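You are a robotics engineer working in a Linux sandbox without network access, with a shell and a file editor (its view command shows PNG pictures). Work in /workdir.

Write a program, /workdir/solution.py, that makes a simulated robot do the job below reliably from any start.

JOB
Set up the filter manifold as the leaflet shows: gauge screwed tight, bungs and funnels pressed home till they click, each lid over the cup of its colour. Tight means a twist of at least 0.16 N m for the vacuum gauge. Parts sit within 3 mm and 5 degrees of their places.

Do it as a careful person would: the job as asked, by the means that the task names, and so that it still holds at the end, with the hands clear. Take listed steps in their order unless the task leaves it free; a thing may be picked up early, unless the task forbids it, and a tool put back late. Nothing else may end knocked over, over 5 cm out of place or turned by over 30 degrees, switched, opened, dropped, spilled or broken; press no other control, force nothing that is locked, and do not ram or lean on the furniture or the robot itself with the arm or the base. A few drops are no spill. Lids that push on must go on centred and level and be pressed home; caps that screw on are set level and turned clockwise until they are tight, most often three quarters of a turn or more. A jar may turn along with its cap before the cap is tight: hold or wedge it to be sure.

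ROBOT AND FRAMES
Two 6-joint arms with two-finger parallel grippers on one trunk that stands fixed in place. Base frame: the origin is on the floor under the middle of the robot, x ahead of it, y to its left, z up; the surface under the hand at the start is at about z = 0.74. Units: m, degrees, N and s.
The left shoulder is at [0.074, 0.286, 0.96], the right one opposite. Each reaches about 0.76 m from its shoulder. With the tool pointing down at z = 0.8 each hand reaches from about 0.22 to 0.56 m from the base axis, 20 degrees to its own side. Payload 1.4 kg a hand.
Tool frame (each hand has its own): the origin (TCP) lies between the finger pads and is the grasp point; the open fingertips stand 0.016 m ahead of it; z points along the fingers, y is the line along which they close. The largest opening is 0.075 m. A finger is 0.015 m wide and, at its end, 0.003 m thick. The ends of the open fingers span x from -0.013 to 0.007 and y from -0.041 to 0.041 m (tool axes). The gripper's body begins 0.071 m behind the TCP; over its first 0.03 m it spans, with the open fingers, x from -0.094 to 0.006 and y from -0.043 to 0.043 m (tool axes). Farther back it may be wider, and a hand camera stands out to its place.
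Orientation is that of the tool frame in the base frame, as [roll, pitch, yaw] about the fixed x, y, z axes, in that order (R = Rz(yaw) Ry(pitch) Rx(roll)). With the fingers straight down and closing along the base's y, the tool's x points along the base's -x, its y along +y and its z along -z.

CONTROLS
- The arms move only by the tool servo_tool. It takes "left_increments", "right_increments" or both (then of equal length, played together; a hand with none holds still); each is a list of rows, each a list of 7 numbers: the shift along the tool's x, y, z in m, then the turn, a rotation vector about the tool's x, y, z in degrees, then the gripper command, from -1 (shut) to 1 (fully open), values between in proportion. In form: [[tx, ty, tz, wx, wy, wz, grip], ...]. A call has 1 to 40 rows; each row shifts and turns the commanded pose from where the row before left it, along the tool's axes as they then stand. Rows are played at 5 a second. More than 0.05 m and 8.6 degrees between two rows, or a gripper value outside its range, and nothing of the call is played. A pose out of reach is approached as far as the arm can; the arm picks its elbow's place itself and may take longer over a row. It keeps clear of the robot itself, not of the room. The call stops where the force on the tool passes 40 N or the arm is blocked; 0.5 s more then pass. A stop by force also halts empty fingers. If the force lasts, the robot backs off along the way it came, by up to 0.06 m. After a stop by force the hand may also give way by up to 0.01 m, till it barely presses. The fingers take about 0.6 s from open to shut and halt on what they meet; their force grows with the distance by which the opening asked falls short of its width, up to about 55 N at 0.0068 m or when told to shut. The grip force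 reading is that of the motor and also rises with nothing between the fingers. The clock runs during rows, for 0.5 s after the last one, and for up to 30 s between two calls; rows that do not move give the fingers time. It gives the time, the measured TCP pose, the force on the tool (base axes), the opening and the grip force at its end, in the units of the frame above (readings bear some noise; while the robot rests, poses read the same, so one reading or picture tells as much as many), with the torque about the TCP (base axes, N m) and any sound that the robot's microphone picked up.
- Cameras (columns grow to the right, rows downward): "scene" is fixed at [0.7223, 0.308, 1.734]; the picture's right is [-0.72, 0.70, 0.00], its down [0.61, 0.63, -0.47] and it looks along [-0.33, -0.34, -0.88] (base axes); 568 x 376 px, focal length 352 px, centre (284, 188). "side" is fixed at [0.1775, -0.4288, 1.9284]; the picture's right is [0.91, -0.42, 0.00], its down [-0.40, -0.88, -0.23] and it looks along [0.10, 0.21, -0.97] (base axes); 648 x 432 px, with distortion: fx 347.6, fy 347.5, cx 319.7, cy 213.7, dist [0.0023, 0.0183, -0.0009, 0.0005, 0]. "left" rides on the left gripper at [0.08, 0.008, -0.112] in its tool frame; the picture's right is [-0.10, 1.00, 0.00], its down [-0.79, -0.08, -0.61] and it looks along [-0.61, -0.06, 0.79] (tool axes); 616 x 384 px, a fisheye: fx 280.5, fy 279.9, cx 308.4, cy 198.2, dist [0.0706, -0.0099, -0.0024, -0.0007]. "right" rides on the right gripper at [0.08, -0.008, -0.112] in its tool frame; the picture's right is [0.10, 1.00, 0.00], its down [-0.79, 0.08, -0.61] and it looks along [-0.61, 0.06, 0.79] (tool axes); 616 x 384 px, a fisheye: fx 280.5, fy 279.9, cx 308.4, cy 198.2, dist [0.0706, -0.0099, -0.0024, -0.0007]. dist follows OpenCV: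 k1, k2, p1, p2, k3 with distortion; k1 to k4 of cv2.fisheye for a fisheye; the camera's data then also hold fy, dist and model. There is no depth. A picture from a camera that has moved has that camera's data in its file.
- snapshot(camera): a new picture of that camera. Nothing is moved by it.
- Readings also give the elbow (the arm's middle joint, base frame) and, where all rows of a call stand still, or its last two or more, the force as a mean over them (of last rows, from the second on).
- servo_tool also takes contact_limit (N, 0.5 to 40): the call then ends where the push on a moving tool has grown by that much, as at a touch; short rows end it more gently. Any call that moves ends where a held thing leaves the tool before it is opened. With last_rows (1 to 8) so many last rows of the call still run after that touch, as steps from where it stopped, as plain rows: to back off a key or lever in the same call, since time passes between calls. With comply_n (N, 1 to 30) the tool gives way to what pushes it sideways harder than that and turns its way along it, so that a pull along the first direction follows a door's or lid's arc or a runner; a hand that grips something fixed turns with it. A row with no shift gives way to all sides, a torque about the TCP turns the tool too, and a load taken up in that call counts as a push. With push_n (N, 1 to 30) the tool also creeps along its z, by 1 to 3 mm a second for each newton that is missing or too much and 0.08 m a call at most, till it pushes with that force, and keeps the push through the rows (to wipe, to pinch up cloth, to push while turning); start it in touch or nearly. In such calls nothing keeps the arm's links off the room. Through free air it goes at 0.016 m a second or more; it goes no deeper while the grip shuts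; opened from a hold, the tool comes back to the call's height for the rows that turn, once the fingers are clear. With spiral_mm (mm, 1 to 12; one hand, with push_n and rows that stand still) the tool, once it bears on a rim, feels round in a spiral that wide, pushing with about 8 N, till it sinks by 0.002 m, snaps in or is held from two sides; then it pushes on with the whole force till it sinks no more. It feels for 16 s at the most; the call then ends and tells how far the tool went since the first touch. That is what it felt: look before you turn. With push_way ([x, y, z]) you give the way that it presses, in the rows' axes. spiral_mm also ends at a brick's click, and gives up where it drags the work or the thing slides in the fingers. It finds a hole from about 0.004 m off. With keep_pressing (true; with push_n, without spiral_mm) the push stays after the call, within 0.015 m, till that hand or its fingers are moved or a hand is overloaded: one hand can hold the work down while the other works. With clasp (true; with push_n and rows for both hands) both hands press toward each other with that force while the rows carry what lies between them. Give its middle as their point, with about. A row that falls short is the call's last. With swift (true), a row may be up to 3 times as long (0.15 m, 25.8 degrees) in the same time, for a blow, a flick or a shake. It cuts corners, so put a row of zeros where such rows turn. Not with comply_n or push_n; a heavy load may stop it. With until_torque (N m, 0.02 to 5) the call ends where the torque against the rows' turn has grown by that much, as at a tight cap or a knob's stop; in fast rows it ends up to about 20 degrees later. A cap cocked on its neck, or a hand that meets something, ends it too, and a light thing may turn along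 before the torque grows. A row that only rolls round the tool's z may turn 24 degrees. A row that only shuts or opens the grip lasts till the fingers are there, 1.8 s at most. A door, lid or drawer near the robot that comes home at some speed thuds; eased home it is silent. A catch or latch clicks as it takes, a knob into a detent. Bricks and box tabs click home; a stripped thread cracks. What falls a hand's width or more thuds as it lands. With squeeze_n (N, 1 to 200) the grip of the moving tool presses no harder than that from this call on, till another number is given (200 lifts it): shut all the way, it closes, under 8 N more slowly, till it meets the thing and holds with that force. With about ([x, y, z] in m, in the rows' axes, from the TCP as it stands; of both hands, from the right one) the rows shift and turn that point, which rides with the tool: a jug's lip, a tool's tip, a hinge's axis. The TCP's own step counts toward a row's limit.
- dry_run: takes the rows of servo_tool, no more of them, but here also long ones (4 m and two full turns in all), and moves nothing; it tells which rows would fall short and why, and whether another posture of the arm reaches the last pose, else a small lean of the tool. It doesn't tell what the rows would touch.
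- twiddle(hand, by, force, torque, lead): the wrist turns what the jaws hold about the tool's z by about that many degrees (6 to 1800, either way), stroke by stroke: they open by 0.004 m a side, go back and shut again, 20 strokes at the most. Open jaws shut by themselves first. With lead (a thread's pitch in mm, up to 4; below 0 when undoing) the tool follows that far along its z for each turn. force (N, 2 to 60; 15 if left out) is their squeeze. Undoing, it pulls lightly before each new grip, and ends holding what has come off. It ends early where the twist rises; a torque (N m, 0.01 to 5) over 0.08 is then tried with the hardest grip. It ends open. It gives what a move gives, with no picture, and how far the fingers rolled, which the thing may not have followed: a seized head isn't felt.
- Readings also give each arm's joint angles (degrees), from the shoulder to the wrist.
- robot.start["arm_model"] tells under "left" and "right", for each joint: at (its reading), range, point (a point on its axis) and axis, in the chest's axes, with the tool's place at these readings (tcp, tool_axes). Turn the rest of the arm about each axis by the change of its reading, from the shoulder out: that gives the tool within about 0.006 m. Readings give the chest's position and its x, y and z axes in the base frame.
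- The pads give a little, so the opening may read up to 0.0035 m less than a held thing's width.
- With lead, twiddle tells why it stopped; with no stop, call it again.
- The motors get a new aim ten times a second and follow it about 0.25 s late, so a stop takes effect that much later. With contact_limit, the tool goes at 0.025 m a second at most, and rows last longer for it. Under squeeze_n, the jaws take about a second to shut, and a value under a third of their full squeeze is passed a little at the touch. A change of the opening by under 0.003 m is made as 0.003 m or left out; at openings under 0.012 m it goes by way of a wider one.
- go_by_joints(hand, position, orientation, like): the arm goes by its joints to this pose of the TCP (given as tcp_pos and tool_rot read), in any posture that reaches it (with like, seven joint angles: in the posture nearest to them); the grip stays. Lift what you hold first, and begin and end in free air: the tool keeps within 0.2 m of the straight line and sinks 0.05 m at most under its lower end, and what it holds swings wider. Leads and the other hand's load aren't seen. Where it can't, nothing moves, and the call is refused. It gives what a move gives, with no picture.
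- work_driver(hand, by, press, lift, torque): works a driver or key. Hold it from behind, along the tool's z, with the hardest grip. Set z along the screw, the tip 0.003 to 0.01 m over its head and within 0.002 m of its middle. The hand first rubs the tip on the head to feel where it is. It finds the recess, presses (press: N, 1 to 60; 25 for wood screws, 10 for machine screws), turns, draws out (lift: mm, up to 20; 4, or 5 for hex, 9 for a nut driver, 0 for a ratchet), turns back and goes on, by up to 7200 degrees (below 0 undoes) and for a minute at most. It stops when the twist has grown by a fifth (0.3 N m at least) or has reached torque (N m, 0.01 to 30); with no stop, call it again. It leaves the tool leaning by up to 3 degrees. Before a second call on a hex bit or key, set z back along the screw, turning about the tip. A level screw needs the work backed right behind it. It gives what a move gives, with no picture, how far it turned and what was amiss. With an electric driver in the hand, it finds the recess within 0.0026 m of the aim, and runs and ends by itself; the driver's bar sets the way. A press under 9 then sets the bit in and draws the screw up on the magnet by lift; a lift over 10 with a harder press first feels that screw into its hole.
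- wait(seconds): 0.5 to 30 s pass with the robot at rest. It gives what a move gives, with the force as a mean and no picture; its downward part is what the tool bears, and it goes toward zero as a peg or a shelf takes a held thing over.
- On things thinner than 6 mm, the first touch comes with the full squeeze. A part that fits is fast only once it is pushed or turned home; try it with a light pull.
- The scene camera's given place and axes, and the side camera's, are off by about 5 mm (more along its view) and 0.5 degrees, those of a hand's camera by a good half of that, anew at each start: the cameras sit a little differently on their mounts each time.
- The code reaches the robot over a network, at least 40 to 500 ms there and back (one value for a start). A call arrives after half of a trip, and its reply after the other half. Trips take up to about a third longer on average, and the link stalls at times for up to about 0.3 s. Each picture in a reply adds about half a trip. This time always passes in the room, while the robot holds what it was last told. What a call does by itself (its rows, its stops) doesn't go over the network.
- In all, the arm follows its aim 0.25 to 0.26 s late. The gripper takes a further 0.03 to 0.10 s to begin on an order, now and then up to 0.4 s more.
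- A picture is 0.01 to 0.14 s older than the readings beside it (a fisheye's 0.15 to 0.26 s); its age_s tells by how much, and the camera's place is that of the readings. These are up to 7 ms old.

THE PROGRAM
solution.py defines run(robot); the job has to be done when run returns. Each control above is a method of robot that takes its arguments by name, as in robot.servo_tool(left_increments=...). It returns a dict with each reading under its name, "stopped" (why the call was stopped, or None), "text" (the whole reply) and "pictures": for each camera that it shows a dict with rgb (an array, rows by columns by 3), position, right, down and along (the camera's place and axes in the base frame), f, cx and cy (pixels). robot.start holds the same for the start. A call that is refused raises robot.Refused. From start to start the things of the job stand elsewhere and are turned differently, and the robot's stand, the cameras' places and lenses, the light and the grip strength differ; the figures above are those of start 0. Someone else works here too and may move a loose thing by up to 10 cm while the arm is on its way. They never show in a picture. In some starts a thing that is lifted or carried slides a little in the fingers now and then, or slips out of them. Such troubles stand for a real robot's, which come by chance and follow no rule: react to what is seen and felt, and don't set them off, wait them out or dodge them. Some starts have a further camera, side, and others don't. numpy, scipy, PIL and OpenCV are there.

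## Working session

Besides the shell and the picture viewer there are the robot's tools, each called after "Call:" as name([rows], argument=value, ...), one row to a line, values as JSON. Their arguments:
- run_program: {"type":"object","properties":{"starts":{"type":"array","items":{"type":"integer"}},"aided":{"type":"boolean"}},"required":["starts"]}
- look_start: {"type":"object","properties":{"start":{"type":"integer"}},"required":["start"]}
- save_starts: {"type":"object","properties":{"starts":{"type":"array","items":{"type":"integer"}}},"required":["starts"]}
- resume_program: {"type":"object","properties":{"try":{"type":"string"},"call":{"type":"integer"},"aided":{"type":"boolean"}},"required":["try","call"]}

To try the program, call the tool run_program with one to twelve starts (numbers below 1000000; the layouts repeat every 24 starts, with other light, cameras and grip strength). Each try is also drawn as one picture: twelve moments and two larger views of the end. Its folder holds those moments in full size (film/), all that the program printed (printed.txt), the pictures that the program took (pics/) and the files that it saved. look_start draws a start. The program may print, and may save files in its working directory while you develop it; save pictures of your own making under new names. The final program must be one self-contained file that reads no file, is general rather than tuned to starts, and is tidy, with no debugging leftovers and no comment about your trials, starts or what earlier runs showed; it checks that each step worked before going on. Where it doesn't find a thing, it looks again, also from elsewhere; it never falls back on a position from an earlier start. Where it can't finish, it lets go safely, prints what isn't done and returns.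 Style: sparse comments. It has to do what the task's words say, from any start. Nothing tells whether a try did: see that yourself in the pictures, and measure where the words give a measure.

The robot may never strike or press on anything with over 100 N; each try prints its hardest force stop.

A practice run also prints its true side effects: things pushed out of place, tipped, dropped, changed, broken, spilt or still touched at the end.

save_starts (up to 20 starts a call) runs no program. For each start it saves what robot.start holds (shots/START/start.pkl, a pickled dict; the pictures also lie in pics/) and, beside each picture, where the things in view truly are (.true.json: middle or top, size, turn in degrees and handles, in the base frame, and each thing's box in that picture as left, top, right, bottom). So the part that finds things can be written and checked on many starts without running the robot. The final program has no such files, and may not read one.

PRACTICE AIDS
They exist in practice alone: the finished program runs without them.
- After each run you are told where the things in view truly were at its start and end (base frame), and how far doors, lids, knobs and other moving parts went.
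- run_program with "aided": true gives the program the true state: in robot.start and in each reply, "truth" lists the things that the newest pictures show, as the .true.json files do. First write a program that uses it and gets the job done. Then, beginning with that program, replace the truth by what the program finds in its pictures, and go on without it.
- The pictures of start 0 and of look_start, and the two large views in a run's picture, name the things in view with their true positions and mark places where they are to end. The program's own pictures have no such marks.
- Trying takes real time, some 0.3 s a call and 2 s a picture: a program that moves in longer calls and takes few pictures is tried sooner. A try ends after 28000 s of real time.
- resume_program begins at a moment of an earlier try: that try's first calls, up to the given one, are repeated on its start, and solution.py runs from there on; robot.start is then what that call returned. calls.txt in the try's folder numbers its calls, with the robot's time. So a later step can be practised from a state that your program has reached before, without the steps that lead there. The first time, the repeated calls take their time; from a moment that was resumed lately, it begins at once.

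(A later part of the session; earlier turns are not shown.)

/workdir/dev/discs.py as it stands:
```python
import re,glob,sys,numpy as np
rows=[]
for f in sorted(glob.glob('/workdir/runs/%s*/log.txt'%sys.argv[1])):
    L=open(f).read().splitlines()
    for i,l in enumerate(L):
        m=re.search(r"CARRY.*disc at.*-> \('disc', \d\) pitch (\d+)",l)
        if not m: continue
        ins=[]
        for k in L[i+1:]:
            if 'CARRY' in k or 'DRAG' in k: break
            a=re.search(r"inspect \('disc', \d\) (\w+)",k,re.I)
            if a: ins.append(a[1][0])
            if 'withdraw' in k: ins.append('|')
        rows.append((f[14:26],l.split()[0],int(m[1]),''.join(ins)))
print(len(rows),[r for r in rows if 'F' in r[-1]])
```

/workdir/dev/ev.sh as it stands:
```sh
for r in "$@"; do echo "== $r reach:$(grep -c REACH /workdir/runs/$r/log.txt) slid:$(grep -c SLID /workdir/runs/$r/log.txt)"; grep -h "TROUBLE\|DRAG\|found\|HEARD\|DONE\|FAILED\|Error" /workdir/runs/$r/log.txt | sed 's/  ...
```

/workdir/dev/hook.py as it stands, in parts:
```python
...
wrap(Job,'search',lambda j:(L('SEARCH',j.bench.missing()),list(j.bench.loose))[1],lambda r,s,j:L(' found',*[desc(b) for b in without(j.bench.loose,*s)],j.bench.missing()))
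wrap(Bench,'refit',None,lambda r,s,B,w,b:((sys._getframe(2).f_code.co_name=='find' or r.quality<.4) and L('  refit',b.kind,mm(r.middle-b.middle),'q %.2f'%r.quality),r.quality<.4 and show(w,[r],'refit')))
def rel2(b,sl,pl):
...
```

```bash
cd /workdir/dev; N=14 sh ev.sh $(cd ../runs; ls -d 047*) | cut -c1-160; python discs.py 047
```

```text
== 047_start179 reach:0 slid:3
468 690 DRAG  funnel at 702.2 16.4 767.7 tilt 90 -45.2 21.3 -0.0
486 721  found  funnel at 667.1 19.0 767.7 tilt 90 {}
613 892 DONE cpu 70 []
== 047_start180 reach:0 slid:0
317 584 FAILED Traceback (most recent call last):
    try: RUN(RB); L('DONE cpu %.0f'%_time.process_time(),JOB.undone())
TypeError: <lambda>() takes 5 positional arguments but 6 were given
== 047_start181 reach:0 slid:1
367 597 FAILED Traceback (most recent call last):
    try: RUN(RB); L('DONE cpu %.0f'%_time.process_time(),JOB.undone())
TypeError: <lambda>() takes 5 positional arguments but 6 were given
== 047_start182 reach:0 slid:2
237 415 FAILED Traceback (most recent call last):
    try: RUN(RB); L('DONE cpu %.0f'%_time.process_time(),JOB.undone())
TypeError: <lambda>() takes 5 positional arguments but 6 were given
== 047_start183 reach:0 slid:3
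346 620 FAILED Traceback (most recent call last):
    try: RUN(RB); L('DONE cpu %.0f'%_time.process_time(),JOB.undone())
TypeError: <lambda>() takes 5 positional arguments but 6 were given
== 047_start184 reach:0 slid:1
146 313 TROUBLE a bung is not where it was
152 324  found  bung at 349.8 122.2 754.0 tilt 0 {}
543 904 TROUBLE  5 (right hand): the held thing left the tool
548 912  found red lid at 289.1 -103.8 754.0 tilt 0 {}
599 985 DONE cpu 69 []
== 047_start185 reach:0 slid:5
387 666 DRAG  disc at 722.6 -477.7 745.0 tilt 0 -48.3 13.0 -0.0
402 694  found  disc at 684.8 -467.9 745.0 tilt 0 {}
402 694 DRAG  disc at 684.8 -467.9 745.0 tilt 0 -48.3 13.0 -0.0
418 722  found  disc at 645.2 -460.6 745.0 tilt 0 {}
548 929 FAILED Traceback (most recent call last):
    try: RUN(RB); L('DONE cpu %.0f'%_time.process_time(),JOB.undone())
TypeError: <lambda>() takes 5 positional arguments but 6 were given
== 047_start186 reach:0 slid:6
294 585 TROUBLE  4 (right hand): the held thing left the tool
300 596  found  support at 268.4 -185.5 759.5 tilt 58 {}
536 996 TROUBLE  4 (left hand): the held thing left the tool
542 1005  found  funnel at 320.0 94.0 767.7 tilt 90 {}
730 1331 DONE cpu 86 []
== 047_start187 reach:0 slid:1
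616 1055 DONE cpu 71 []
== 047_start188 reach:0 slid:5
566 868 DONE cpu 77 []
== 047_start189 reach:0 slid:3
614 916 DONE cpu 81 []
== 047_start190 reach:0 slid:0
302 526 FAILED Traceback (most recent call last):
    try: RUN(RB); L('DONE cpu %.0f'%_time.process_time(),JOB.undone())
TypeError: <lambda>() takes 5 positional arguments but 6 were given
26 []
```

```bash
cd /workdir; grep -B6 TypeError runs/047_start180/log.txt | head -8 | cut -c1-140; sed -i "s/wrap(Bench,'refit',None,lambda r,s,B,w,b:/wrap(Bench,'refit',None,lambda r,s,B,w,b,*_:/" dev/hook.py; cat src/*.py > solution.py; python dev/names.py solution.py; wc -l solution.py; grep -n 'open(\|pickle\|print(' solution.py; rm -rf runs/042*/pics
```

```text
    seen = find(view)
  File "solution.py", line 1777, in find
    farther = self.bench.refit(view, part, 0.03)
  File "solution.py", line 2116, in g
    if after: after(r,s,*a,**k)
              ~~~~~^^^^^^^^^^^^
TypeError: <lambda>() takes 5 positional arguments but 6 were given
undefined: []
attrs? ['suppress']
unused: []
long: []
2067 solution.py
1304:    def reopen(self, place, part):
1798:                self.bench.reopen(place, part)
1897:                self.bench.reopen(place, None)
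1949:                self.bench.reopen(place, part)
1959:                self.bench.reopen(place, part)
2062:        print(f"Gave up: {trouble}. Not done: {', '.join(names)}.")
```

Call:
run_program(starts=[191,192,193,194,195,196,197,198,199,200,201,202])

```text
start 191: the program ran to its end; ended at 1165 s after 639 calls; force stops 0; side effects: none; picture: runs/048_start191/film.png
truly, at the start (base frame, m): vacuum manifold middle [0.434, -0.208, 0.78], turned 0.0 degrees; filter support middle [0.344, -0.42, 0.768], turned 98.0 degrees; porous disc middle [0.614, -0.625, 0.745], turned 76.0 degrees; red funnel lid middle [0.549, -0.084, 0.754], turned 158.0 degrees; filter support middle [0.317, -0.507, 0.768], turned 117.0 degrees; porous disc middle [0.49, -0.724, 0.745], turned -147.0 degrees; green funnel lid middle [0.339, 0.02, 0.754], turned 104.0 degrees; filter support middle [0.701, -0.513, 0.768], turned 30.0 degrees; porous disc middle [0.421, -0.311, 0.745], turned -15.0 degrees; blue funnel lid middle [0.632, 0.203, 0.754], turned -58.0 degrees; rubber bung middle [0.724, 0.126, 0.754], turned 42.0 degrees; filter funnel middle [0.438, 0.077, 0.768], turned -1.0 degrees; rubber bung middle [0.325, 0.116, 0.754], turned 60.0 degrees; filter funnel middle [0.543, 0.03, 0.768], turned 35.0 degrees; rubber bung middle [0.435, -0.039, 0.754], turned -82.0 degrees; filter funnel middle [0.504, 0.189, 0.768], turned 136.0 degrees
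truly, at the end (base frame, m): vacuum manifold middle [0.434, -0.208, 0.78], turned 0.0 degrees; filter support middle [0.304, -0.208, 0.836], turned 146.0 degrees; porous disc middle [0.394, -0.208, 0.864], turned 121.0 degrees; red funnel lid middle [0.304, -0.209, 0.938], turned 158.0 degrees; filter support middle [0.394, -0.208, 0.836], turned 164.0 degrees; porous disc middle [0.484, -0.208, 0.864], turned -89.0 degrees; green funnel lid middle [0.393, -0.208, 0.938], turned 68.0 degrees; filter support middle [0.484, -0.209, 0.836], turned 91.0 degrees; porous disc middle [0.304, -0.208, 0.864], turned 9.0 degrees; blue funnel lid middle [0.483, -0.209, 0.938], turned -118.0 degrees; rubber bung middle [0.484, -0.208, 0.818], turned -4.0 degrees; filter funnel middle [0.394, -0.208, 0.894], turned 95.0 degrees; rubber bung middle [0.304, -0.208, 0.818], turned 60.0 degrees; filter funnel middle [0.304, -0.208, 0.894], turned 99.0 degrees; rubber bung middle [0.394, -0.208, 0.818], turned -106.0 degrees; filter funnel middle [0.484, -0.209, 0.894], turned 91.0 degrees

start 192: the program ran to its end; ended at 998 s after 640 calls; force stops 0; side effects: none; picture: runs/048_start192/film.png
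truly, at the start (base frame, m): vacuum manifold middle [0.49, -0.291, 0.78], turned -90.0 degrees; filter support middle [0.44, -0.663, 0.768], turned 84.0 degrees; porous disc middle [0.669, -0.508, 0.745], turned -21.0 degrees; red funnel lid middle [0.27, -0.094, 0.754], turned 87.0 degrees; filter support middle [0.3, -0.707, 0.768], turned 155.0 degrees; porous disc middle [0.622, -0.39, 0.745], turned -45.0 degrees; green funnel lid middle [0.487, 0.159, 0.754], turned -76.0 degrees; filter support middle [0.596, -0.589, 0.768], turned 72.0 degrees; porous disc middle [0.399, -0.651, 0.745], turned 163.0 degrees; blue funnel lid middle [0.334, 0.107, 0.754], turned 166.0 degrees; rubber bung middle [0.564, -0.012, 0.754], turned -9.0 degrees; filter funnel middle [0.617, -0.285, 0.768], turned 69.0 degrees; rubber bung middle [0.286, 0.2, 0.754], turned -140.0 degrees; filter funnel middle [0.73, 0.115, 0.768], turned -15.0 degrees; rubber bung middle [0.368, -0.242, 0.754], turned -176.0 degrees; filter funnel middle [0.607, -0.169, 0.768], turned -127.0 degrees
truly, at the end (base frame, m): vacuum manifold middle [0.49, -0.291, 0.78], turned -90.0 degrees; filter support middle [0.489, -0.34, 0.836], turned 132.0 degrees; porous disc middle [0.49, -0.16, 0.864], turned 39.0 degrees; red funnel lid middle [0.49, -0.16, 0.938], turned 27.0 degrees; filter support middle [0.49, -0.25, 0.836], turned -146.0 degrees; porous disc middle [0.489, -0.34, 0.864], turned -96.0 degrees; green funnel lid middle [0.489, -0.25, 0.938], turned -114.0 degrees; filter support middle [0.49, -0.16, 0.836], turned 107.0 degrees; porous disc middle [0.49, -0.25, 0.864], turned -148.0 degrees; blue funnel lid middle [0.489, -0.34, 0.938], turned 106.0 degrees; rubber bung middle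 [0.49, -0.16, 0.818], turned -21.0 degrees; filter funnel middle [0.49, -0.16, 0.894], turned 117.0 degrees; rubber bung middle [0.49, -0.34, 0.818], turned 163.0 degrees; filter funnel middle [0.489, -0.34, 0.894], turned -96.0 degrees; rubber bung middle [0.49, -0.25, 0.818], turned 172.0 degrees; filter funnel middle [0.49, -0.25, 0.894], turned -69.0 degrees

start 193: the program ran to its end; ended at 1077 s after 605 calls; force stops 0; side effects: none; picture: runs/048_start193/film.png
truly, at the start (base frame, m): vacuum manifold middle [0.49, -0.191, 0.78], turned -90.0 degrees; filter support middle [0.324, -0.236, 0.768], turned -166.0 degrees; porous disc middle [0.374, -0.373, 0.745], turned 171.0 degrees; red funnel lid middle [0.276, -0.14, 0.754], turned -156.0 degrees; filter support middle [0.458, -0.655, 0.768], turned -56.0 degrees; porous disc middle [0.661, -0.641, 0.745], turned 174.0 degrees; green funnel lid middle [0.603, -0.061, 0.754], turned 147.0 degrees; filter support middle [0.315, -0.537, 0.768], turned -75.0 degrees; porous disc middle [0.608, -0.296, 0.745], turned 96.0 degrees; blue funnel lid middle [0.66, 0.237, 0.754], turned -94.0 degrees; rubber bung middle [0.278, -0.022, 0.754], turned -76.0 degrees; filter funnel middle [0.62, 0.082, 0.768], turned 26.0 degrees; rubber bung middle [0.438, 0.173, 0.754], turned -119.0 degrees; filter funnel middle [0.367, -0.126, 0.768], turned -94.0 degrees; rubber bung middle [0.34, 0.07, 0.754], turned -100.0 degrees; filter funnel middle [0.434, 0.086, 0.768], turned -113.0 degrees
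truly, at the end (base frame, m): vacuum manifold middle [0.49, -0.191, 0.78], turned -90.0 degrees; filter support middle [0.49, -0.24, 0.836], turned -166.0 degrees; porous disc middle [0.49, -0.24, 0.864], turned -154.0 degrees; red funnel lid middle [0.49, -0.061, 0.938], turned 156.0 degrees; filter support middle [0.49, -0.06, 0.836], turned 4.0 degrees; porous disc middle [0.49, -0.15, 0.864], turned -162.0 degrees; green funnel lid middle [0.489, -0.15, 0.938], turned 87.0 degrees; filter support middle [0.49, -0.15, 0.836], turned -16.0 degrees; porous disc middle [0.49, -0.06, 0.864], turned 144.0 degrees; blue funnel lid middle [0.49, -0.24, 0.938], turned -166.0 degrees; rubber bung middle [0.49, -0.24, 0.818], turned -112.0 degrees; filter funnel middle [0.49, -0.06, 0.894], turned -169.0 degrees; rubber bung middle [0.49, -0.06, 0.818], turned -132.0 degrees; filter funnel middle [0.49, -0.15, 0.894], turned 179.0 degrees; rubber bung middle [0.49, -0.15, 0.818], turned -111.0 degrees; filter funnel middle [0.49, -0.24, 0.894], turned 131.0 degrees

start 194: the program ran to its end; ended at 908 s after 560 calls; force stops 0; side effects: none; picture: runs/048_start194/film.png
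truly, at the start (base frame, m): vacuum manifold middle [0.395, -0.132, 0.78], turned -88.0 degrees; filter support middle [0.409, -0.373, 0.768], turned -50.0 degrees; porous disc middle [0.529, -0.151, 0.745], turned 49.0 degrees; red funnel lid middle [0.278, -0.133, 0.754], turned 78.0 degrees; filter support middle [0.371, -0.589, 0.768], turned 36.0 degrees; porous disc middle [0.294, -0.461, 0.745], turned 14.0 degrees; green funnel lid middle [0.567, 0.236, 0.754], turned 164.0 degrees; filter support middle [0.597, -0.431, 0.768], turned 68.0 degrees; porous disc middle [0.516, -0.295, 0.745], turned -76.0 degrees; blue funnel lid middle [0.346, 0.257, 0.754], turned -166.0 degrees; rubber bung middle [0.176, 0.078, 0.754], turned -158.0 degrees; filter funnel middle [0.448, 0.147, 0.768], turned -73.0 degrees; rubber bung middle [0.361, 0.13, 0.754], turned 32.0 degrees; filter funnel middle [0.261, 0.163, 0.768], turned -12.0 degrees; rubber bung middle [0.271, 0.057, 0.754], turned 18.0 degrees; filter funnel middle [0.441, 0.254, 0.768], turned -68.0 degrees
truly, at the end (base frame, m): vacuum manifold middle [0.395, -0.132, 0.78], turned -88.0 degrees; filter support middle [0.397, -0.181, 0.836], turned -15.0 degrees; porous disc middle [0.397, -0.182, 0.864], turned 16.0 degrees; red funnel lid middle [0.389, -0.001, 0.938], turned 122.0 degrees; filter support middle [0.39, -0.002, 0.836], turned 133.0 degrees; green funnel lid middle [0.394, -0.091, 0.938], turned 128.0 degrees; filter support middle [0.394, -0.092, 0.836], turned 117.0 degrees; porous disc middle [0.39, -0.002, 0.864], turned -28.0 degrees; blue funnel lid middle [0.398, -0.182, 0.938], turned 159.0 degrees; rubber bung middle [0.397, -0.182, 0.818], turned -97.0 degrees; filter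 funnel middle [0.394, -0.092, 0.894], turned -153.0 degrees; rubber bung middle [0.39, -0.002, 0.818], turned 8.0 degrees; filter funnel middle [0.397, -0.181, 0.894], turned -169.0 degrees; rubber bung middle [0.393, -0.092, 0.818], turned -7.0 degrees; filter funnel middle [0.39, -0.002, 0.894], turned -144.0 degrees; vacuum gauge middle [0.4, -0.256, 0.816], turned -180.0 degrees

start 195: the program ran to its end; ended at 1082 s after 610 calls; force stops 0; side effects: none; picture: runs/048_start195/film.png
truly, at the start (base frame, m): vacuum manifold middle [0.494, -0.078, 0.78], turned -83.0 degrees; filter support middle [0.374, -0.483, 0.768], turned 133.0 degrees; porous disc middle [0.359, -0.386, 0.745], turned 37.0 degrees; red funnel lid middle [0.295, 0.289, 0.754], turned -18.0 degrees; filter support middle [0.696, -0.381, 0.768], turned -100.0 degrees; porous disc middle [0.616, -0.258, 0.745], turned -19.0 degrees; green funnel lid middle [0.361, -0.062, 0.754], turned 92.0 degrees; filter support middle [0.623, -0.292, 0.768], turned 154.0 degrees; porous disc middle [0.646, -0.61, 0.745], turned 139.0 degrees; blue funnel lid middle [0.663, 0.242, 0.754], turned 4.0 degrees; rubber bung middle [0.421, 0.263, 0.754], turned -53.0 degrees; filter funnel middle [0.572, 0.304, 0.768], turned 15.0 degrees; rubber bung middle [0.437, 0.192, 0.754], turned 56.0 degrees; filter funnel middle [0.547, 0.193, 0.777], turned -87.0 degrees; rubber bung middle [0.276, 0.017, 0.754], turned 175.0 degrees; filter funnel middle [0.337, 0.145, 0.768], turned -79.0 degrees
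truly, at the end (base frame, m): vacuum manifold middle [0.494, -0.078, 0.78], turned -83.0 degrees; filter support middle [0.477, 0.051, 0.836], turned -155.0 degrees; red funnel lid middle [0.477, 0.052, 0.938], turned 6.0 degrees; filter support middle [0.489, -0.037, 0.836], turned -52.0 degrees; porous disc middle [0.5, -0.127, 0.864], turned -6.0 degrees; green funnel lid middle [0.488, -0.038, 0.938], turned 116.0 degrees; filter support middle [0.5, -0.127, 0.836], turned 178.0 degrees; porous disc middle [0.489, -0.037, 0.864], turned -174.0 degrees; blue funnel lid middle [0.501, -0.127, 0.938], turned -44.0 degrees; rubber bung middle [0.488, -0.038, 0.818], turned -89.0 degrees; filter funnel middle [0.477, 0.051, 0.894], turned 72.0 degrees; rubber bung middle [0.477, 0.052, 0.818], turned 33.0 degrees; filter funnel middle [0.5, -0.127, 0.894], turned -134.0 degrees; rubber bung middle [0.5, -0.127, 0.818], turned 102.0 degrees; filter funnel middle [0.489, -0.037, 0.894], turned -157.0 degrees; vacuum gauge middle [0.509, -0.201, 0.816], turned 127.0 degrees

start 196: the program ran to its end; ended at 970 s after 602 calls; force stops 0; side effects: none; picture: runs/048_start196/film.png
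truly, at the start (base frame, m): vacuum manifold middle [0.423, -0.244, 0.78], turned -90.0 degrees; filter support middle [0.34, -0.582, 0.768], turned 6.0 degrees; porous disc middle [0.358, -0.49, 0.745], turned 51.0 degrees; red funnel lid middle [0.23, 0.15, 0.754], turned 69.0 degrees; filter support middle [0.464, -0.637, 0.759], turned -50.0 degrees; porous disc middle [0.563, -0.427, 0.745], turned -173.0 degrees; green funnel lid middle [0.238, -0.107, 0.754], turned -145.0 degrees; filter support middle [0.637, -0.638, 0.768], turned -60.0 degrees; porous disc middle [0.568, -0.508, 0.745], turned -108.0 degrees; blue funnel lid middle [0.411, 0.078, 0.754], turned 35.0 degrees; rubber bung middle [0.581, 0.116, 0.754], turned -78.0 degrees; filter funnel middle [0.28, -0.283, 0.768], turned 55.0 degrees; rubber bung middle [0.407, 0.18, 0.754], turned -47.0 degrees; filter funnel middle [0.251, 0.052, 0.768], turned -104.0 degrees; rubber bung middle [0.335, 0.205, 0.754], turned -26.0 degrees; filter funnel middle [0.554, -0.194, 0.768], turned -97.0 degrees
truly, at the end (base frame, m): vacuum manifold middle [0.422, -0.245, 0.78], turned -90.0 degrees; filter support middle [0.423, -0.204, 0.836], turned 67.0 degrees; porous disc middle [0.422, -0.294, 0.864], turned 81.0 degrees; red funnel lid middle [0.424, -0.115, 0.938], turned -159.0 degrees; filter support middle [0.423, -0.114, 0.836], turned 50.0 degrees; porous disc middle [0.423, -0.204, 0.864], turned 139.0 degrees; green funnel lid middle [0.422, -0.204, 0.938], turned 107.0 degrees; filter support middle [0.422, -0.294, 0.836], turned -36.0 degrees; porous disc middle [0.423, -0.114, 0.864], turned -57.0 degrees; blue funnel lid middle [0.422, -0.294, 0.938], turned -13.0 degrees; rubber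 bung middle [0.423, -0.114, 0.818], turned -116.0 degrees; filter funnel middle [0.422, -0.294, 0.894], turned -167.0 degrees; rubber bung middle [0.422, -0.294, 0.818], turned -97.0 degrees; filter funnel middle [0.423, -0.204, 0.894], turned -180.0 degrees; rubber bung middle [0.423, -0.204, 0.818], turned -74.0 degrees; filter funnel middle [0.423, -0.114, 0.894], turned 131.0 degrees

start 197: the program ran to its end; ended at 1073 s after 647 calls; force stops 0; side effects: none; picture: runs/048_start197/film.png
truly, at the start (base frame, m): vacuum manifold middle [0.362, -0.206, 0.78], turned 121.0 degrees; filter support middle [0.442, -0.491, 0.768], turned -34.0 degrees; porous disc middle [0.584, -0.264, 0.745], turned -29.0 degrees; red funnel lid middle [0.395, 0.064, 0.754], turned 79.0 degrees; filter support middle [0.738, -0.486, 0.768], turned -38.0 degrees; porous disc middle [0.602, -0.347, 0.745], turned 67.0 degrees; green funnel lid middle [0.629, 0.215, 0.754], turned 54.0 degrees; filter support middle [0.568, -0.685, 0.768], turned 143.0 degrees; porous disc middle [0.446, -0.576, 0.745], turned -84.0 degrees; blue funnel lid middle [0.48, 0.149, 0.754], turned 98.0 degrees; rubber bung middle [0.47, 0.319, 0.754], turned -31.0 degrees; filter funnel middle [0.594, -0.171, 0.768], turned 117.0 degrees; rubber bung middle [0.301, 0.151, 0.754], turned -26.0 degrees; filter funnel middle [0.571, -0.041, 0.768], turned -82.0 degrees; rubber bung middle [0.537, 0.065, 0.754], turned 70.0 degrees; filter funnel middle [0.736, 0.148, 0.768], turned -168.0 degrees
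truly, at the end (base frame, m): vacuum manifold middle [0.362, -0.206, 0.78], turned 121.0 degrees; filter support middle [0.337, -0.164, 0.836], turned 14.0 degrees; porous disc middle [0.336, -0.164, 0.864], turned 95.0 degrees; red funnel lid middle [0.43, -0.318, 0.938], turned 31.0 degrees; filter support middle [0.43, -0.318, 0.836], turned 177.0 degrees; porous disc middle [0.43, -0.318, 0.864], turned 51.0 degrees; green funnel lid middle [0.384, -0.241, 0.938], turned 7.0 degrees; filter support middle [0.384, -0.241, 0.836], turned -168.0 degrees; porous disc middle [0.384, -0.241, 0.864], turned -28.0 degrees; blue funnel lid middle [0.337, -0.163, 0.938], turned 73.0 degrees; rubber bung middle [0.383, -0.241, 0.818], turned -91.0 degrees; filter funnel middle [0.43, -0.318, 0.894], turned -120.0 degrees; rubber bung middle [0.43, -0.318, 0.818], turned -146.0 degrees; filter funnel middle [0.337, -0.164, 0.894], turned 179.0 degrees; rubber bung middle [0.337, -0.164, 0.818], turned 34.0 degrees; filter funnel middle [0.384, -0.241, 0.894], turned -125.0 degrees

start 198: the program ran to its end; ended at 1156 s after 705 calls; force stops 0; side effects: none; picture: runs/048_start198/film.png
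truly, at the start (base frame, m): vacuum manifold middle [0.49, -0.14, 0.78], turned -90.0 degrees; filter support middle [0.293, -0.39, 0.768], turned -119.0 degrees; porous disc middle [0.336, -0.305, 0.745], turned -139.0 degrees; red funnel lid middle [0.324, -0.07, 0.754], turned -177.0 degrees; filter support middle [0.68, -0.486, 0.768], turned -68.0 degrees; porous disc middle [0.616, -0.202, 0.745], turned 153.0 degrees; green funnel lid middle [0.417, 0.189, 0.754], turned -76.0 degrees; filter support middle [0.593, -0.652, 0.768], turned -99.0 degrees; porous disc middle [0.399, -0.512, 0.745], turned -66.0 degrees; blue funnel lid middle [0.547, 0.319, 0.754], turned 35.0 degrees; rubber bung middle [0.642, 0.363, 0.754], turned 108.0 degrees; filter funnel middle [0.605, -0.117, 0.768], turned 26.0 degrees; rubber bung middle [0.351, 0.07, 0.754], turned -121.0 degrees; filter funnel middle [0.315, 0.178, 0.768], turned 71.0 degrees; rubber bung middle [0.413, 0.297, 0.754], turned -19.0 degrees; filter funnel middle [0.671, 0.174, 0.768], turned 126.0 degrees
truly, at the end (base frame, m): vacuum manifold middle [0.49, -0.141, 0.78], turned -90.0 degrees; filter support middle [0.49, -0.19, 0.836], turned -60.0 degrees; porous disc middle [0.49, -0.1, 0.864], turned -111.0 degrees; red funnel lid middle [0.491, -0.01, 0.938], turned 171.0 degrees; filter support middle [0.49, -0.01, 0.836], turned -21.0 degrees; porous disc middle [0.489, -0.01, 0.864], turned -170.0 degrees; green funnel lid middle [0.489, -0.1, 0.938], turned -101.0 degrees; filter support middle [0.49, -0.1, 0.836], turned -38.0 degrees; blue funnel lid middle [0.49, -0.19, 0.938], turned -13.0 degrees; rubber bung middle [0.49, -0.01, 0.818], turned 63.0 degrees; filter funnel middle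 [0.49, -0.01, 0.894], turned -154.0 degrees; rubber bung middle [0.49, -0.1, 0.818], turned -120.0 degrees; filter funnel middle [0.49, -0.19, 0.894], turned -85.0 degrees; rubber bung middle [0.49, -0.19, 0.818], turned -64.0 degrees; filter funnel middle [0.49, -0.1, 0.894], turned 166.0 degrees; vacuum gauge middle [0.49, -0.265, 0.816], turned 100.0 degrees

start 199: the program ran to its end; ended at 1016 s after 667 calls; force stops 0; side effects: none; picture: runs/048_start199/film.png
truly, at the start (base frame, m): vacuum manifold middle [0.49, -0.191, 0.78], turned -90.0 degrees; filter support middle [0.319, -0.321, 0.768], turned 87.0 degrees; porous disc middle [0.598, -0.289, 0.745], turned -73.0 degrees; red funnel lid middle [0.298, -0.027, 0.754], turned 57.0 degrees; filter support middle [0.349, -0.474, 0.768], turned -128.0 degrees; porous disc middle [0.42, -0.577, 0.745], turned 65.0 degrees; green funnel lid middle [0.414, 0.053, 0.754], turned 43.0 degrees; filter support middle [0.554, -0.634, 0.768], turned 3.0 degrees; porous disc middle [0.404, -0.661, 0.745], turned 79.0 degrees; blue funnel lid middle [0.329, 0.231, 0.754], turned 124.0 degrees; rubber bung middle [0.413, 0.159, 0.754], turned 54.0 degrees; filter funnel middle [0.628, -0.179, 0.768], turned -3.0 degrees; rubber bung middle [0.286, -0.173, 0.754], turned 177.0 degrees; filter funnel middle [0.627, 0.178, 0.768], turned -136.0 degrees; rubber bung middle [0.485, 0.189, 0.754], turned -13.0 degrees; filter funnel middle [0.308, 0.079, 0.768], turned 178.0 degrees
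truly, at the end (base frame, m): vacuum manifold middle [0.49, -0.191, 0.78], turned -90.0 degrees; filter support middle [0.49, -0.151, 0.836], turned 147.0 degrees; porous disc middle [0.49, -0.06, 0.864], turned -93.0 degrees; red funnel lid middle [0.49, -0.061, 0.938], turned 21.0 degrees; filter support middle [0.49, -0.24, 0.836], turned -79.0 degrees; porous disc middle [0.49, -0.24, 0.864], turned 113.0 degrees; green funnel lid middle [0.489, -0.151, 0.938], turned 19.0 degrees; filter support middle [0.49, -0.06, 0.836], turned 65.0 degrees; porous disc middle [0.49, -0.15, 0.864], turned 152.0 degrees; blue funnel lid middle [0.489, -0.24, 0.938], turned 77.0 degrees; rubber bung middle [0.49, -0.24, 0.818], turned 30.0 degrees; filter funnel middle [0.49, -0.151, 0.894], turned 97.0 degrees; rubber bung middle [0.49, -0.15, 0.818], turned 129.0 degrees; filter funnel middle [0.49, -0.06, 0.894], turned -20.0 degrees; rubber bung middle [0.49, -0.06, 0.818], turned -37.0 degrees; filter funnel middle [0.49, -0.24, 0.894], turned -155.0 degrees

start 200: the program ran to its end; ended at 830 s after 554 calls; force stops 0; side effects: none; picture: runs/048_start200/film.png
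truly, at the start (base frame, m): vacuum manifold middle [0.426, -0.149, 0.78], turned -87.0 degrees; filter support middle [0.55, -0.053, 0.768], turned -83.0 degrees; porous disc middle [0.379, -0.388, 0.745], turned 33.0 degrees; red funnel lid middle [0.26, 0.246, 0.754], turned 102.0 degrees; filter support middle [0.633, -0.568, 0.768], turned 173.0 degrees; porous disc middle [0.322, -0.563, 0.745], turned 146.0 degrees; green funnel lid middle [0.696, 0.183, 0.754], turned -78.0 degrees; filter support middle [0.54, -0.386, 0.768], turned 73.0 degrees; porous disc middle [0.309, -0.429, 0.745], turned -64.0 degrees; blue funnel lid middle [0.442, 0.267, 0.754], turned 170.0 degrees; rubber bung middle [0.255, -0.092, 0.754], turned 45.0 degrees; filter funnel middle [0.258, -0.2, 0.768], turned -117.0 degrees; rubber bung middle [0.355, 0.197, 0.754], turned -107.0 degrees; filter funnel middle [0.541, 0.13, 0.768], turned 91.0 degrees; rubber bung middle [0.376, 0.353, 0.754], turned -161.0 degrees; filter funnel middle [0.538, 0.321, 0.768], turned 169.0 degrees
truly, at the end (base frame, m): vacuum manifold middle [0.426, -0.149, 0.78], turned -87.0 degrees; filter support middle [0.425, -0.109, 0.836], turned -83.0 degrees; porous disc middle [0.424, -0.109, 0.864], turned 69.0 degrees; red funnel lid middle [0.421, -0.018, 0.938], turned 138.0 degrees; filter support middle [0.421, -0.019, 0.836], turned -126.0 degrees; porous disc middle [0.429, -0.199, 0.864], turned -156.0 degrees; green funnel lid middle [0.425, -0.108, 0.938], turned -113.0 degrees; filter support middle [0.428, -0.199, 0.836], turned 97.0 degrees; porous disc middle [0.421, -0.019, 0.864], turned -3.0 degrees; blue funnel lid middle [0.429, -0.199, 0.938], turned 122.0 degrees;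 rubber bung middle [0.428, -0.199, 0.818], turned -3.0 degrees; filter funnel middle [0.425, -0.109, 0.894], turned -169.0 degrees; rubber bung middle [0.42, -0.019, 0.818], turned -118.0 degrees; filter funnel middle [0.421, -0.019, 0.894], turned 126.0 degrees; rubber bung middle [0.424, -0.109, 0.818], turned 24.0 degrees; filter funnel middle [0.428, -0.199, 0.894], turned 168.0 degrees

start 201: the program ran to its end; ended at 1055 s after 664 calls; force stops 0; side effects: none; picture: runs/048_start201/film.png
truly, at the start (base frame, m): vacuum manifold middle [0.474, -0.176, 0.78], turned 113.0 degrees; filter support middle [0.446, -0.686, 0.768], turned 120.0 degrees; porous disc middle [0.273, -0.239, 0.745], turned 170.0 degrees; red funnel lid middle [0.638, 0.084, 0.754], turned -16.0 degrees; filter support middle [0.25, -0.515, 0.768], turned -73.0 degrees; porous disc middle [0.581, -0.658, 0.745], turned 67.0 degrees; green funnel lid middle [0.349, 0.149, 0.754], turned -74.0 degrees; filter support middle [0.592, -0.49, 0.768], turned 178.0 degrees; porous disc middle [0.287, -0.366, 0.745], turned -97.0 degrees; blue funnel lid middle [0.33, 0.243, 0.754], turned -154.0 degrees; rubber bung middle [0.24, 0.16, 0.754], turned 152.0 degrees; filter funnel middle [0.531, 0.068, 0.768], turned -157.0 degrees; rubber bung middle [0.469, 0.192, 0.754], turned -78.0 degrees; filter funnel middle [0.276, -0.087, 0.768], turned 33.0 degrees; rubber bung middle [0.397, 0.055, 0.754], turned 149.0 degrees; filter funnel middle [0.551, 0.273, 0.768], turned -123.0 degrees
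truly, at the end (base frame, m): vacuum manifold middle [0.474, -0.176, 0.78], turned 112.0 degrees; filter support middle [0.455, -0.13, 0.836], turned -173.0 degrees; porous disc middle [0.455, -0.131, 0.864], turned 129.0 degrees; red funnel lid middle [0.524, -0.297, 0.938], turned -110.0 degrees; filter support middle [0.49, -0.214, 0.836], turned 12.0 degrees; porous disc middle [0.49, -0.213, 0.864], turned 104.0 degrees; green funnel lid middle [0.489, -0.213, 0.938], turned -122.0 degrees; filter support middle [0.524, -0.297, 0.836], turned -157.0 degrees; porous disc middle [0.524, -0.297, 0.864], turned -47.0 degrees; blue funnel lid middle [0.454, -0.13, 0.938], turned 169.0 degrees; rubber bung middle [0.524, -0.297, 0.818], turned 68.0 degrees; filter funnel middle [0.455, -0.13, 0.894], turned 159.0 degrees; rubber bung middle [0.49, -0.213, 0.818], turned -113.0 degrees; filter funnel middle [0.524, -0.297, 0.894], turned -94.0 degrees; rubber bung middle [0.455, -0.13, 0.818], turned 127.0 degrees; filter funnel middle [0.49, -0.214, 0.894], turned -170.0 degrees

start 202: the program ran to its end; ended at 934 s after 622 calls; force stops 0; side effects: none; picture: runs/048_start202/film.png
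truly, at the start (base frame, m): vacuum manifold middle [0.433, -0.127, 0.78], turned -92.0 degrees; filter support middle [0.273, -0.207, 0.768], turned 132.0 degrees; porous disc middle [0.291, -0.102, 0.745], turned 124.0 degrees; red funnel lid middle [0.309, -0.024, 0.754], turned 95.0 degrees; filter support middle [0.562, -0.279, 0.768], turned 143.0 degrees; porous disc middle [0.588, -0.421, 0.745], turned 164.0 degrees; green funnel lid middle [0.237, 0.071, 0.754], turned -119.0 degrees; filter support middle [0.307, -0.55, 0.768], turned 13.0 degrees; porous disc middle [0.267, -0.401, 0.745], turned -138.0 degrees; blue funnel lid middle [0.627, 0.054, 0.754], turned 94.0 degrees; rubber bung middle [0.323, 0.116, 0.754], turned 132.0 degrees; filter funnel middle [0.226, 0.321, 0.768], turned -179.0 degrees; rubber bung middle [0.271, 0.239, 0.754], turned 36.0 degrees; filter funnel middle [0.491, 0.16, 0.768], turned -4.0 degrees; rubber bung middle [0.404, 0.242, 0.754], turned 48.0 degrees; filter funnel middle [0.587, 0.275, 0.768], turned -147.0 degrees
truly, at the end (base frame, m): vacuum manifold middle [0.433, -0.127, 0.78], turned -92.0 degrees; filter support middle [0.431, -0.177, 0.836], turned 97.0 degrees; porous disc middle [0.438, 0.003, 0.864], turned 66.0 degrees; red funnel lid middle [0.438, 0.003, 0.938], turned 82.0 degrees; filter support middle [0.434, -0.086, 0.836], turned 168.0 degrees; porous disc middle [0.431, -0.176, 0.864], turned -51.0 degrees; green funnel lid middle [0.435, -0.086, 0.938], turned 85.0 degrees; filter support middle [0.438, 0.004, 0.836], turned 55.0 degrees; porous disc middle [0.434, -0.086, 0.864], turned -54.0 degrees; blue funnel lid middle [0.432, -0.176, 0.938], turned 69.0 degrees; rubber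 bung middle [0.434, -0.086, 0.818], turned 96.0 degrees; filter funnel middle [0.438, 0.004, 0.894], turned 144.0 degrees; rubber bung middle [0.438, 0.004, 0.818], turned 0.0 degrees; filter funnel middle [0.431, -0.177, 0.894], turned -61.0 degrees; rubber bung middle [0.431, -0.176, 0.818], turned 11.0 degrees; filter funnel middle [0.434, -0.086, 0.894], turned -166.0 degrees
```

```bash
cd /workdir && ls -la solution.py && wc -l solution.py && cat src/*.py | cmp - solution.py && echo same && grep -n "open(\|print(\|truth\|imwrite\|np.save\|np.load\|pickle" solution.py; grep -n "#" solution.py | head -80; ls runs | tail -14; ls runs/048_start202
```

```text
-rw-r--r-- 1 agent agent 101047 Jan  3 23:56 solution.py
2067 solution.py
same
1304:    def reopen(self, place, part):
1798:                self.bench.reopen(place, part)
1897:                self.bench.reopen(place, None)
1949:                self.bench.reopen(place, part)
1959:                self.bench.reopen(place, part)
2062:        print(f"Gave up: {trouble}. Not done: {', '.join(names)}.")
17:# ---------------------------------------------------------------- geometry
73:# ---------------------------------------------------------------- kinematics
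130:# ---------------------------------------------------------------- shapes
229:# A finger's sections: z, least and greatest x, thickness.
336:# ---------------------------------------------------------------- pictures and outline fitting
455:            # Rings that are seen edge-on would count many times over.
568:# ---------------------------------------------------------------- arms
570:# How far the readings may be off: joint zeros and play (degrees), sag (degrees per m of lever),
571:# and the seats of the camera and of the shoulder (m, radians).
832:# ---------------------------------------------------------------- calibration
975:# ---------------------------------------------------------------- finding things
982:# The paint that gives each kind away, with that paint's height and radius.
986:# The tilts at which each kind can rest, and how readily each is believed.
990:# In the leaflet's order: the height of each part's foot when it is home, when it has surely entered,
991:# and when it first meets its seat (mm).
1263:        # Supports sit in their bungs with some play.
1311:# ---------------------------------------------------------------- keeping clear
1327:# The forearm's and the wrist's balls, as shares of the last three joints' points and of the wrist motor's axis.
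1408:# ---------------------------------------------------------------- choosing grasps
1410:# Where each kind can be held: width, height of the fingers' lowest point and depth in the fingers (mm),
1411:# the tool's roll and a cost. Rolled by 90 degrees, the fingers reach farthest and pinch a support's near edge.
1617:# ---------------------------------------------------------------- the job
1619:# Viewpoints round each shoulder: bearing, radius, height, and the tool's yaw and pitch.
1630:# The greatest lean of the tool at which a part is pressed home without a new grasp.
1730:                # The table was met early, so the body is nearer than it looked.
1741:            # Fingers that shut beside a round part's middle push it on, which shows the way that they were off.
1841:        # A single view is least sure of the distance, so a part that rides on the rim is tried nearer and farther.
1847:            # The fingertips don't fit inside a support's rim, so a disc is let go before they would touch it.
1894:                # What has fallen may be the disc, which a funnel that is home would shut out.
047_start189
047_start190
048_start191
048_start192
048_start193
048_start194
048_start195
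048_start196
048_start197
048_start198
048_start199
048_start200
048_start201
048_start202
calls.txt
film
film.png
pics
printed.txt
solution.py
```

View /workdir/runs/048_start202/film.png

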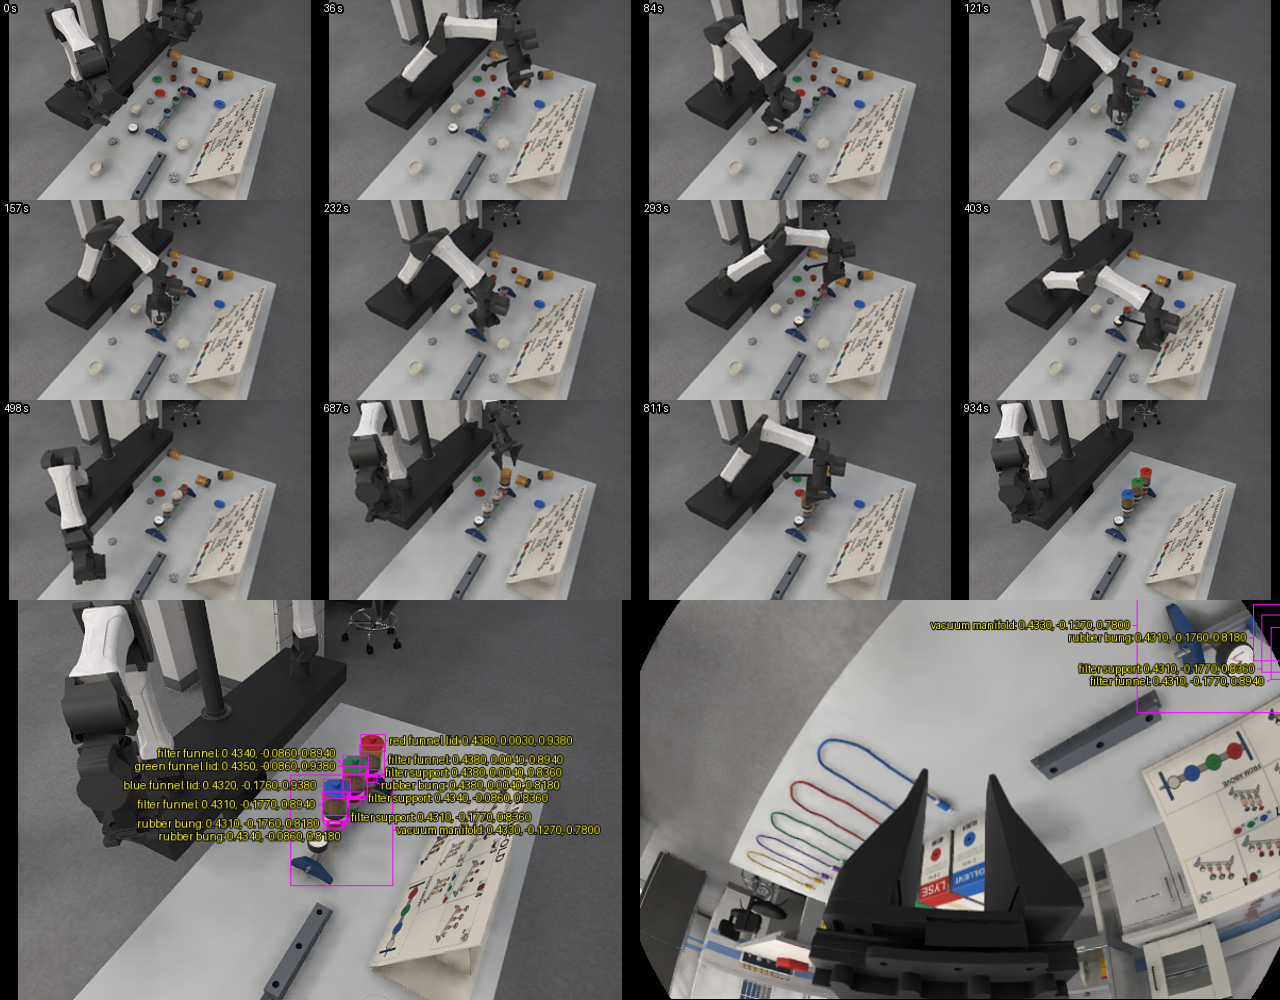

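```bash
cd /workdir && for d in runs/048_start*; do cmp -s $d/solution.py solution.py && s=same || s=DIFFERENT; echo "$d $s printed=$(wc -c < $d/printed.txt) calls=$(wc -l < $d/calls.txt)"; done; sed -n 1,16p solution.py; sed -n 2040,2067p solution.py; grep -n "0\.16\|until_torque\|twiddle" solution.py
```

```text
runs/048_start191 same printed=0 calls=639
runs/048_start192 same printed=0 calls=640
runs/048_start193 same printed=0 calls=605
runs/048_start194 same printed=0 calls=560
runs/048_start195 same printed=0 calls=610
runs/048_start196 same printed=0 calls=602
runs/048_start197 same printed=0 calls=647
runs/048_start198 same printed=0 calls=705
runs/048_start199 same printed=0 calls=667
runs/048_start200 same printed=0 calls=554
runs/048_start201 same printed=0 calls=664
runs/048_start202 same printed=0 calls=622
"""Sets up the filter manifold: gauge, bungs, supports, discs, funnels, lids."""
import contextlib

import cv2
import numpy as np
import scipy.sparse as sparse
from scipy.sparse.csgraph import connected_components, dijkstra
from scipy.spatial import ConvexHull
from scipy.spatial.transform import Rotation

TABLE = 0.74
X, Y, Z = np.eye(3)
SIDE = {"left": 1, "right": -1}
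OPEN = 0.075


            self.setbacks, self.fittings, self.shifted, self.lead = 0, 0, [], np.zeros(3)
            for _ in range(2 * PATIENCE):
                try:
                    self.step(self.undone()[0][0])
                except Trouble:
                    self.setbacks += 1
                    if self.setbacks >= PATIENCE:
                        raise
                    with contextlib.suppress(Trouble):
                        self.let_go()
                if len(self.bench.done) > count:
                    break
            else:
                raise Trouble("no headway")


def run(robot):
    job = Job(robot)
    try:
        job.work()
    except Trouble as trouble:
        names = [kind if kind == "gauge" else f"{kind} over the {COLOURS[index]} cup" for kind, index in job.undone()]
        print(f"Gave up: {trouble}. Not done: {', '.join(names)}.")
        with contextlib.suppress(Trouble):
            job.let_go()
    if job.bench:
        with contextlib.suppress(Trouble):
            job.travel(parked(job.arm))
76:WRIST, TCP_OFFSET = 0.074, np.array([0.044, 0, 0.1663])
1368:    lift, back = np.array([(z, r) for z in (0, 0.04, 0.08, 0.13, 0.19, 0.26) for r in (0, 0.07, 0.16)]).T[:, :, None]
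1910:            stops = stops + 1 if arm.follow(stroke[1:], until_torque=TIGHT, **arm.pressing(3)) else 0
```

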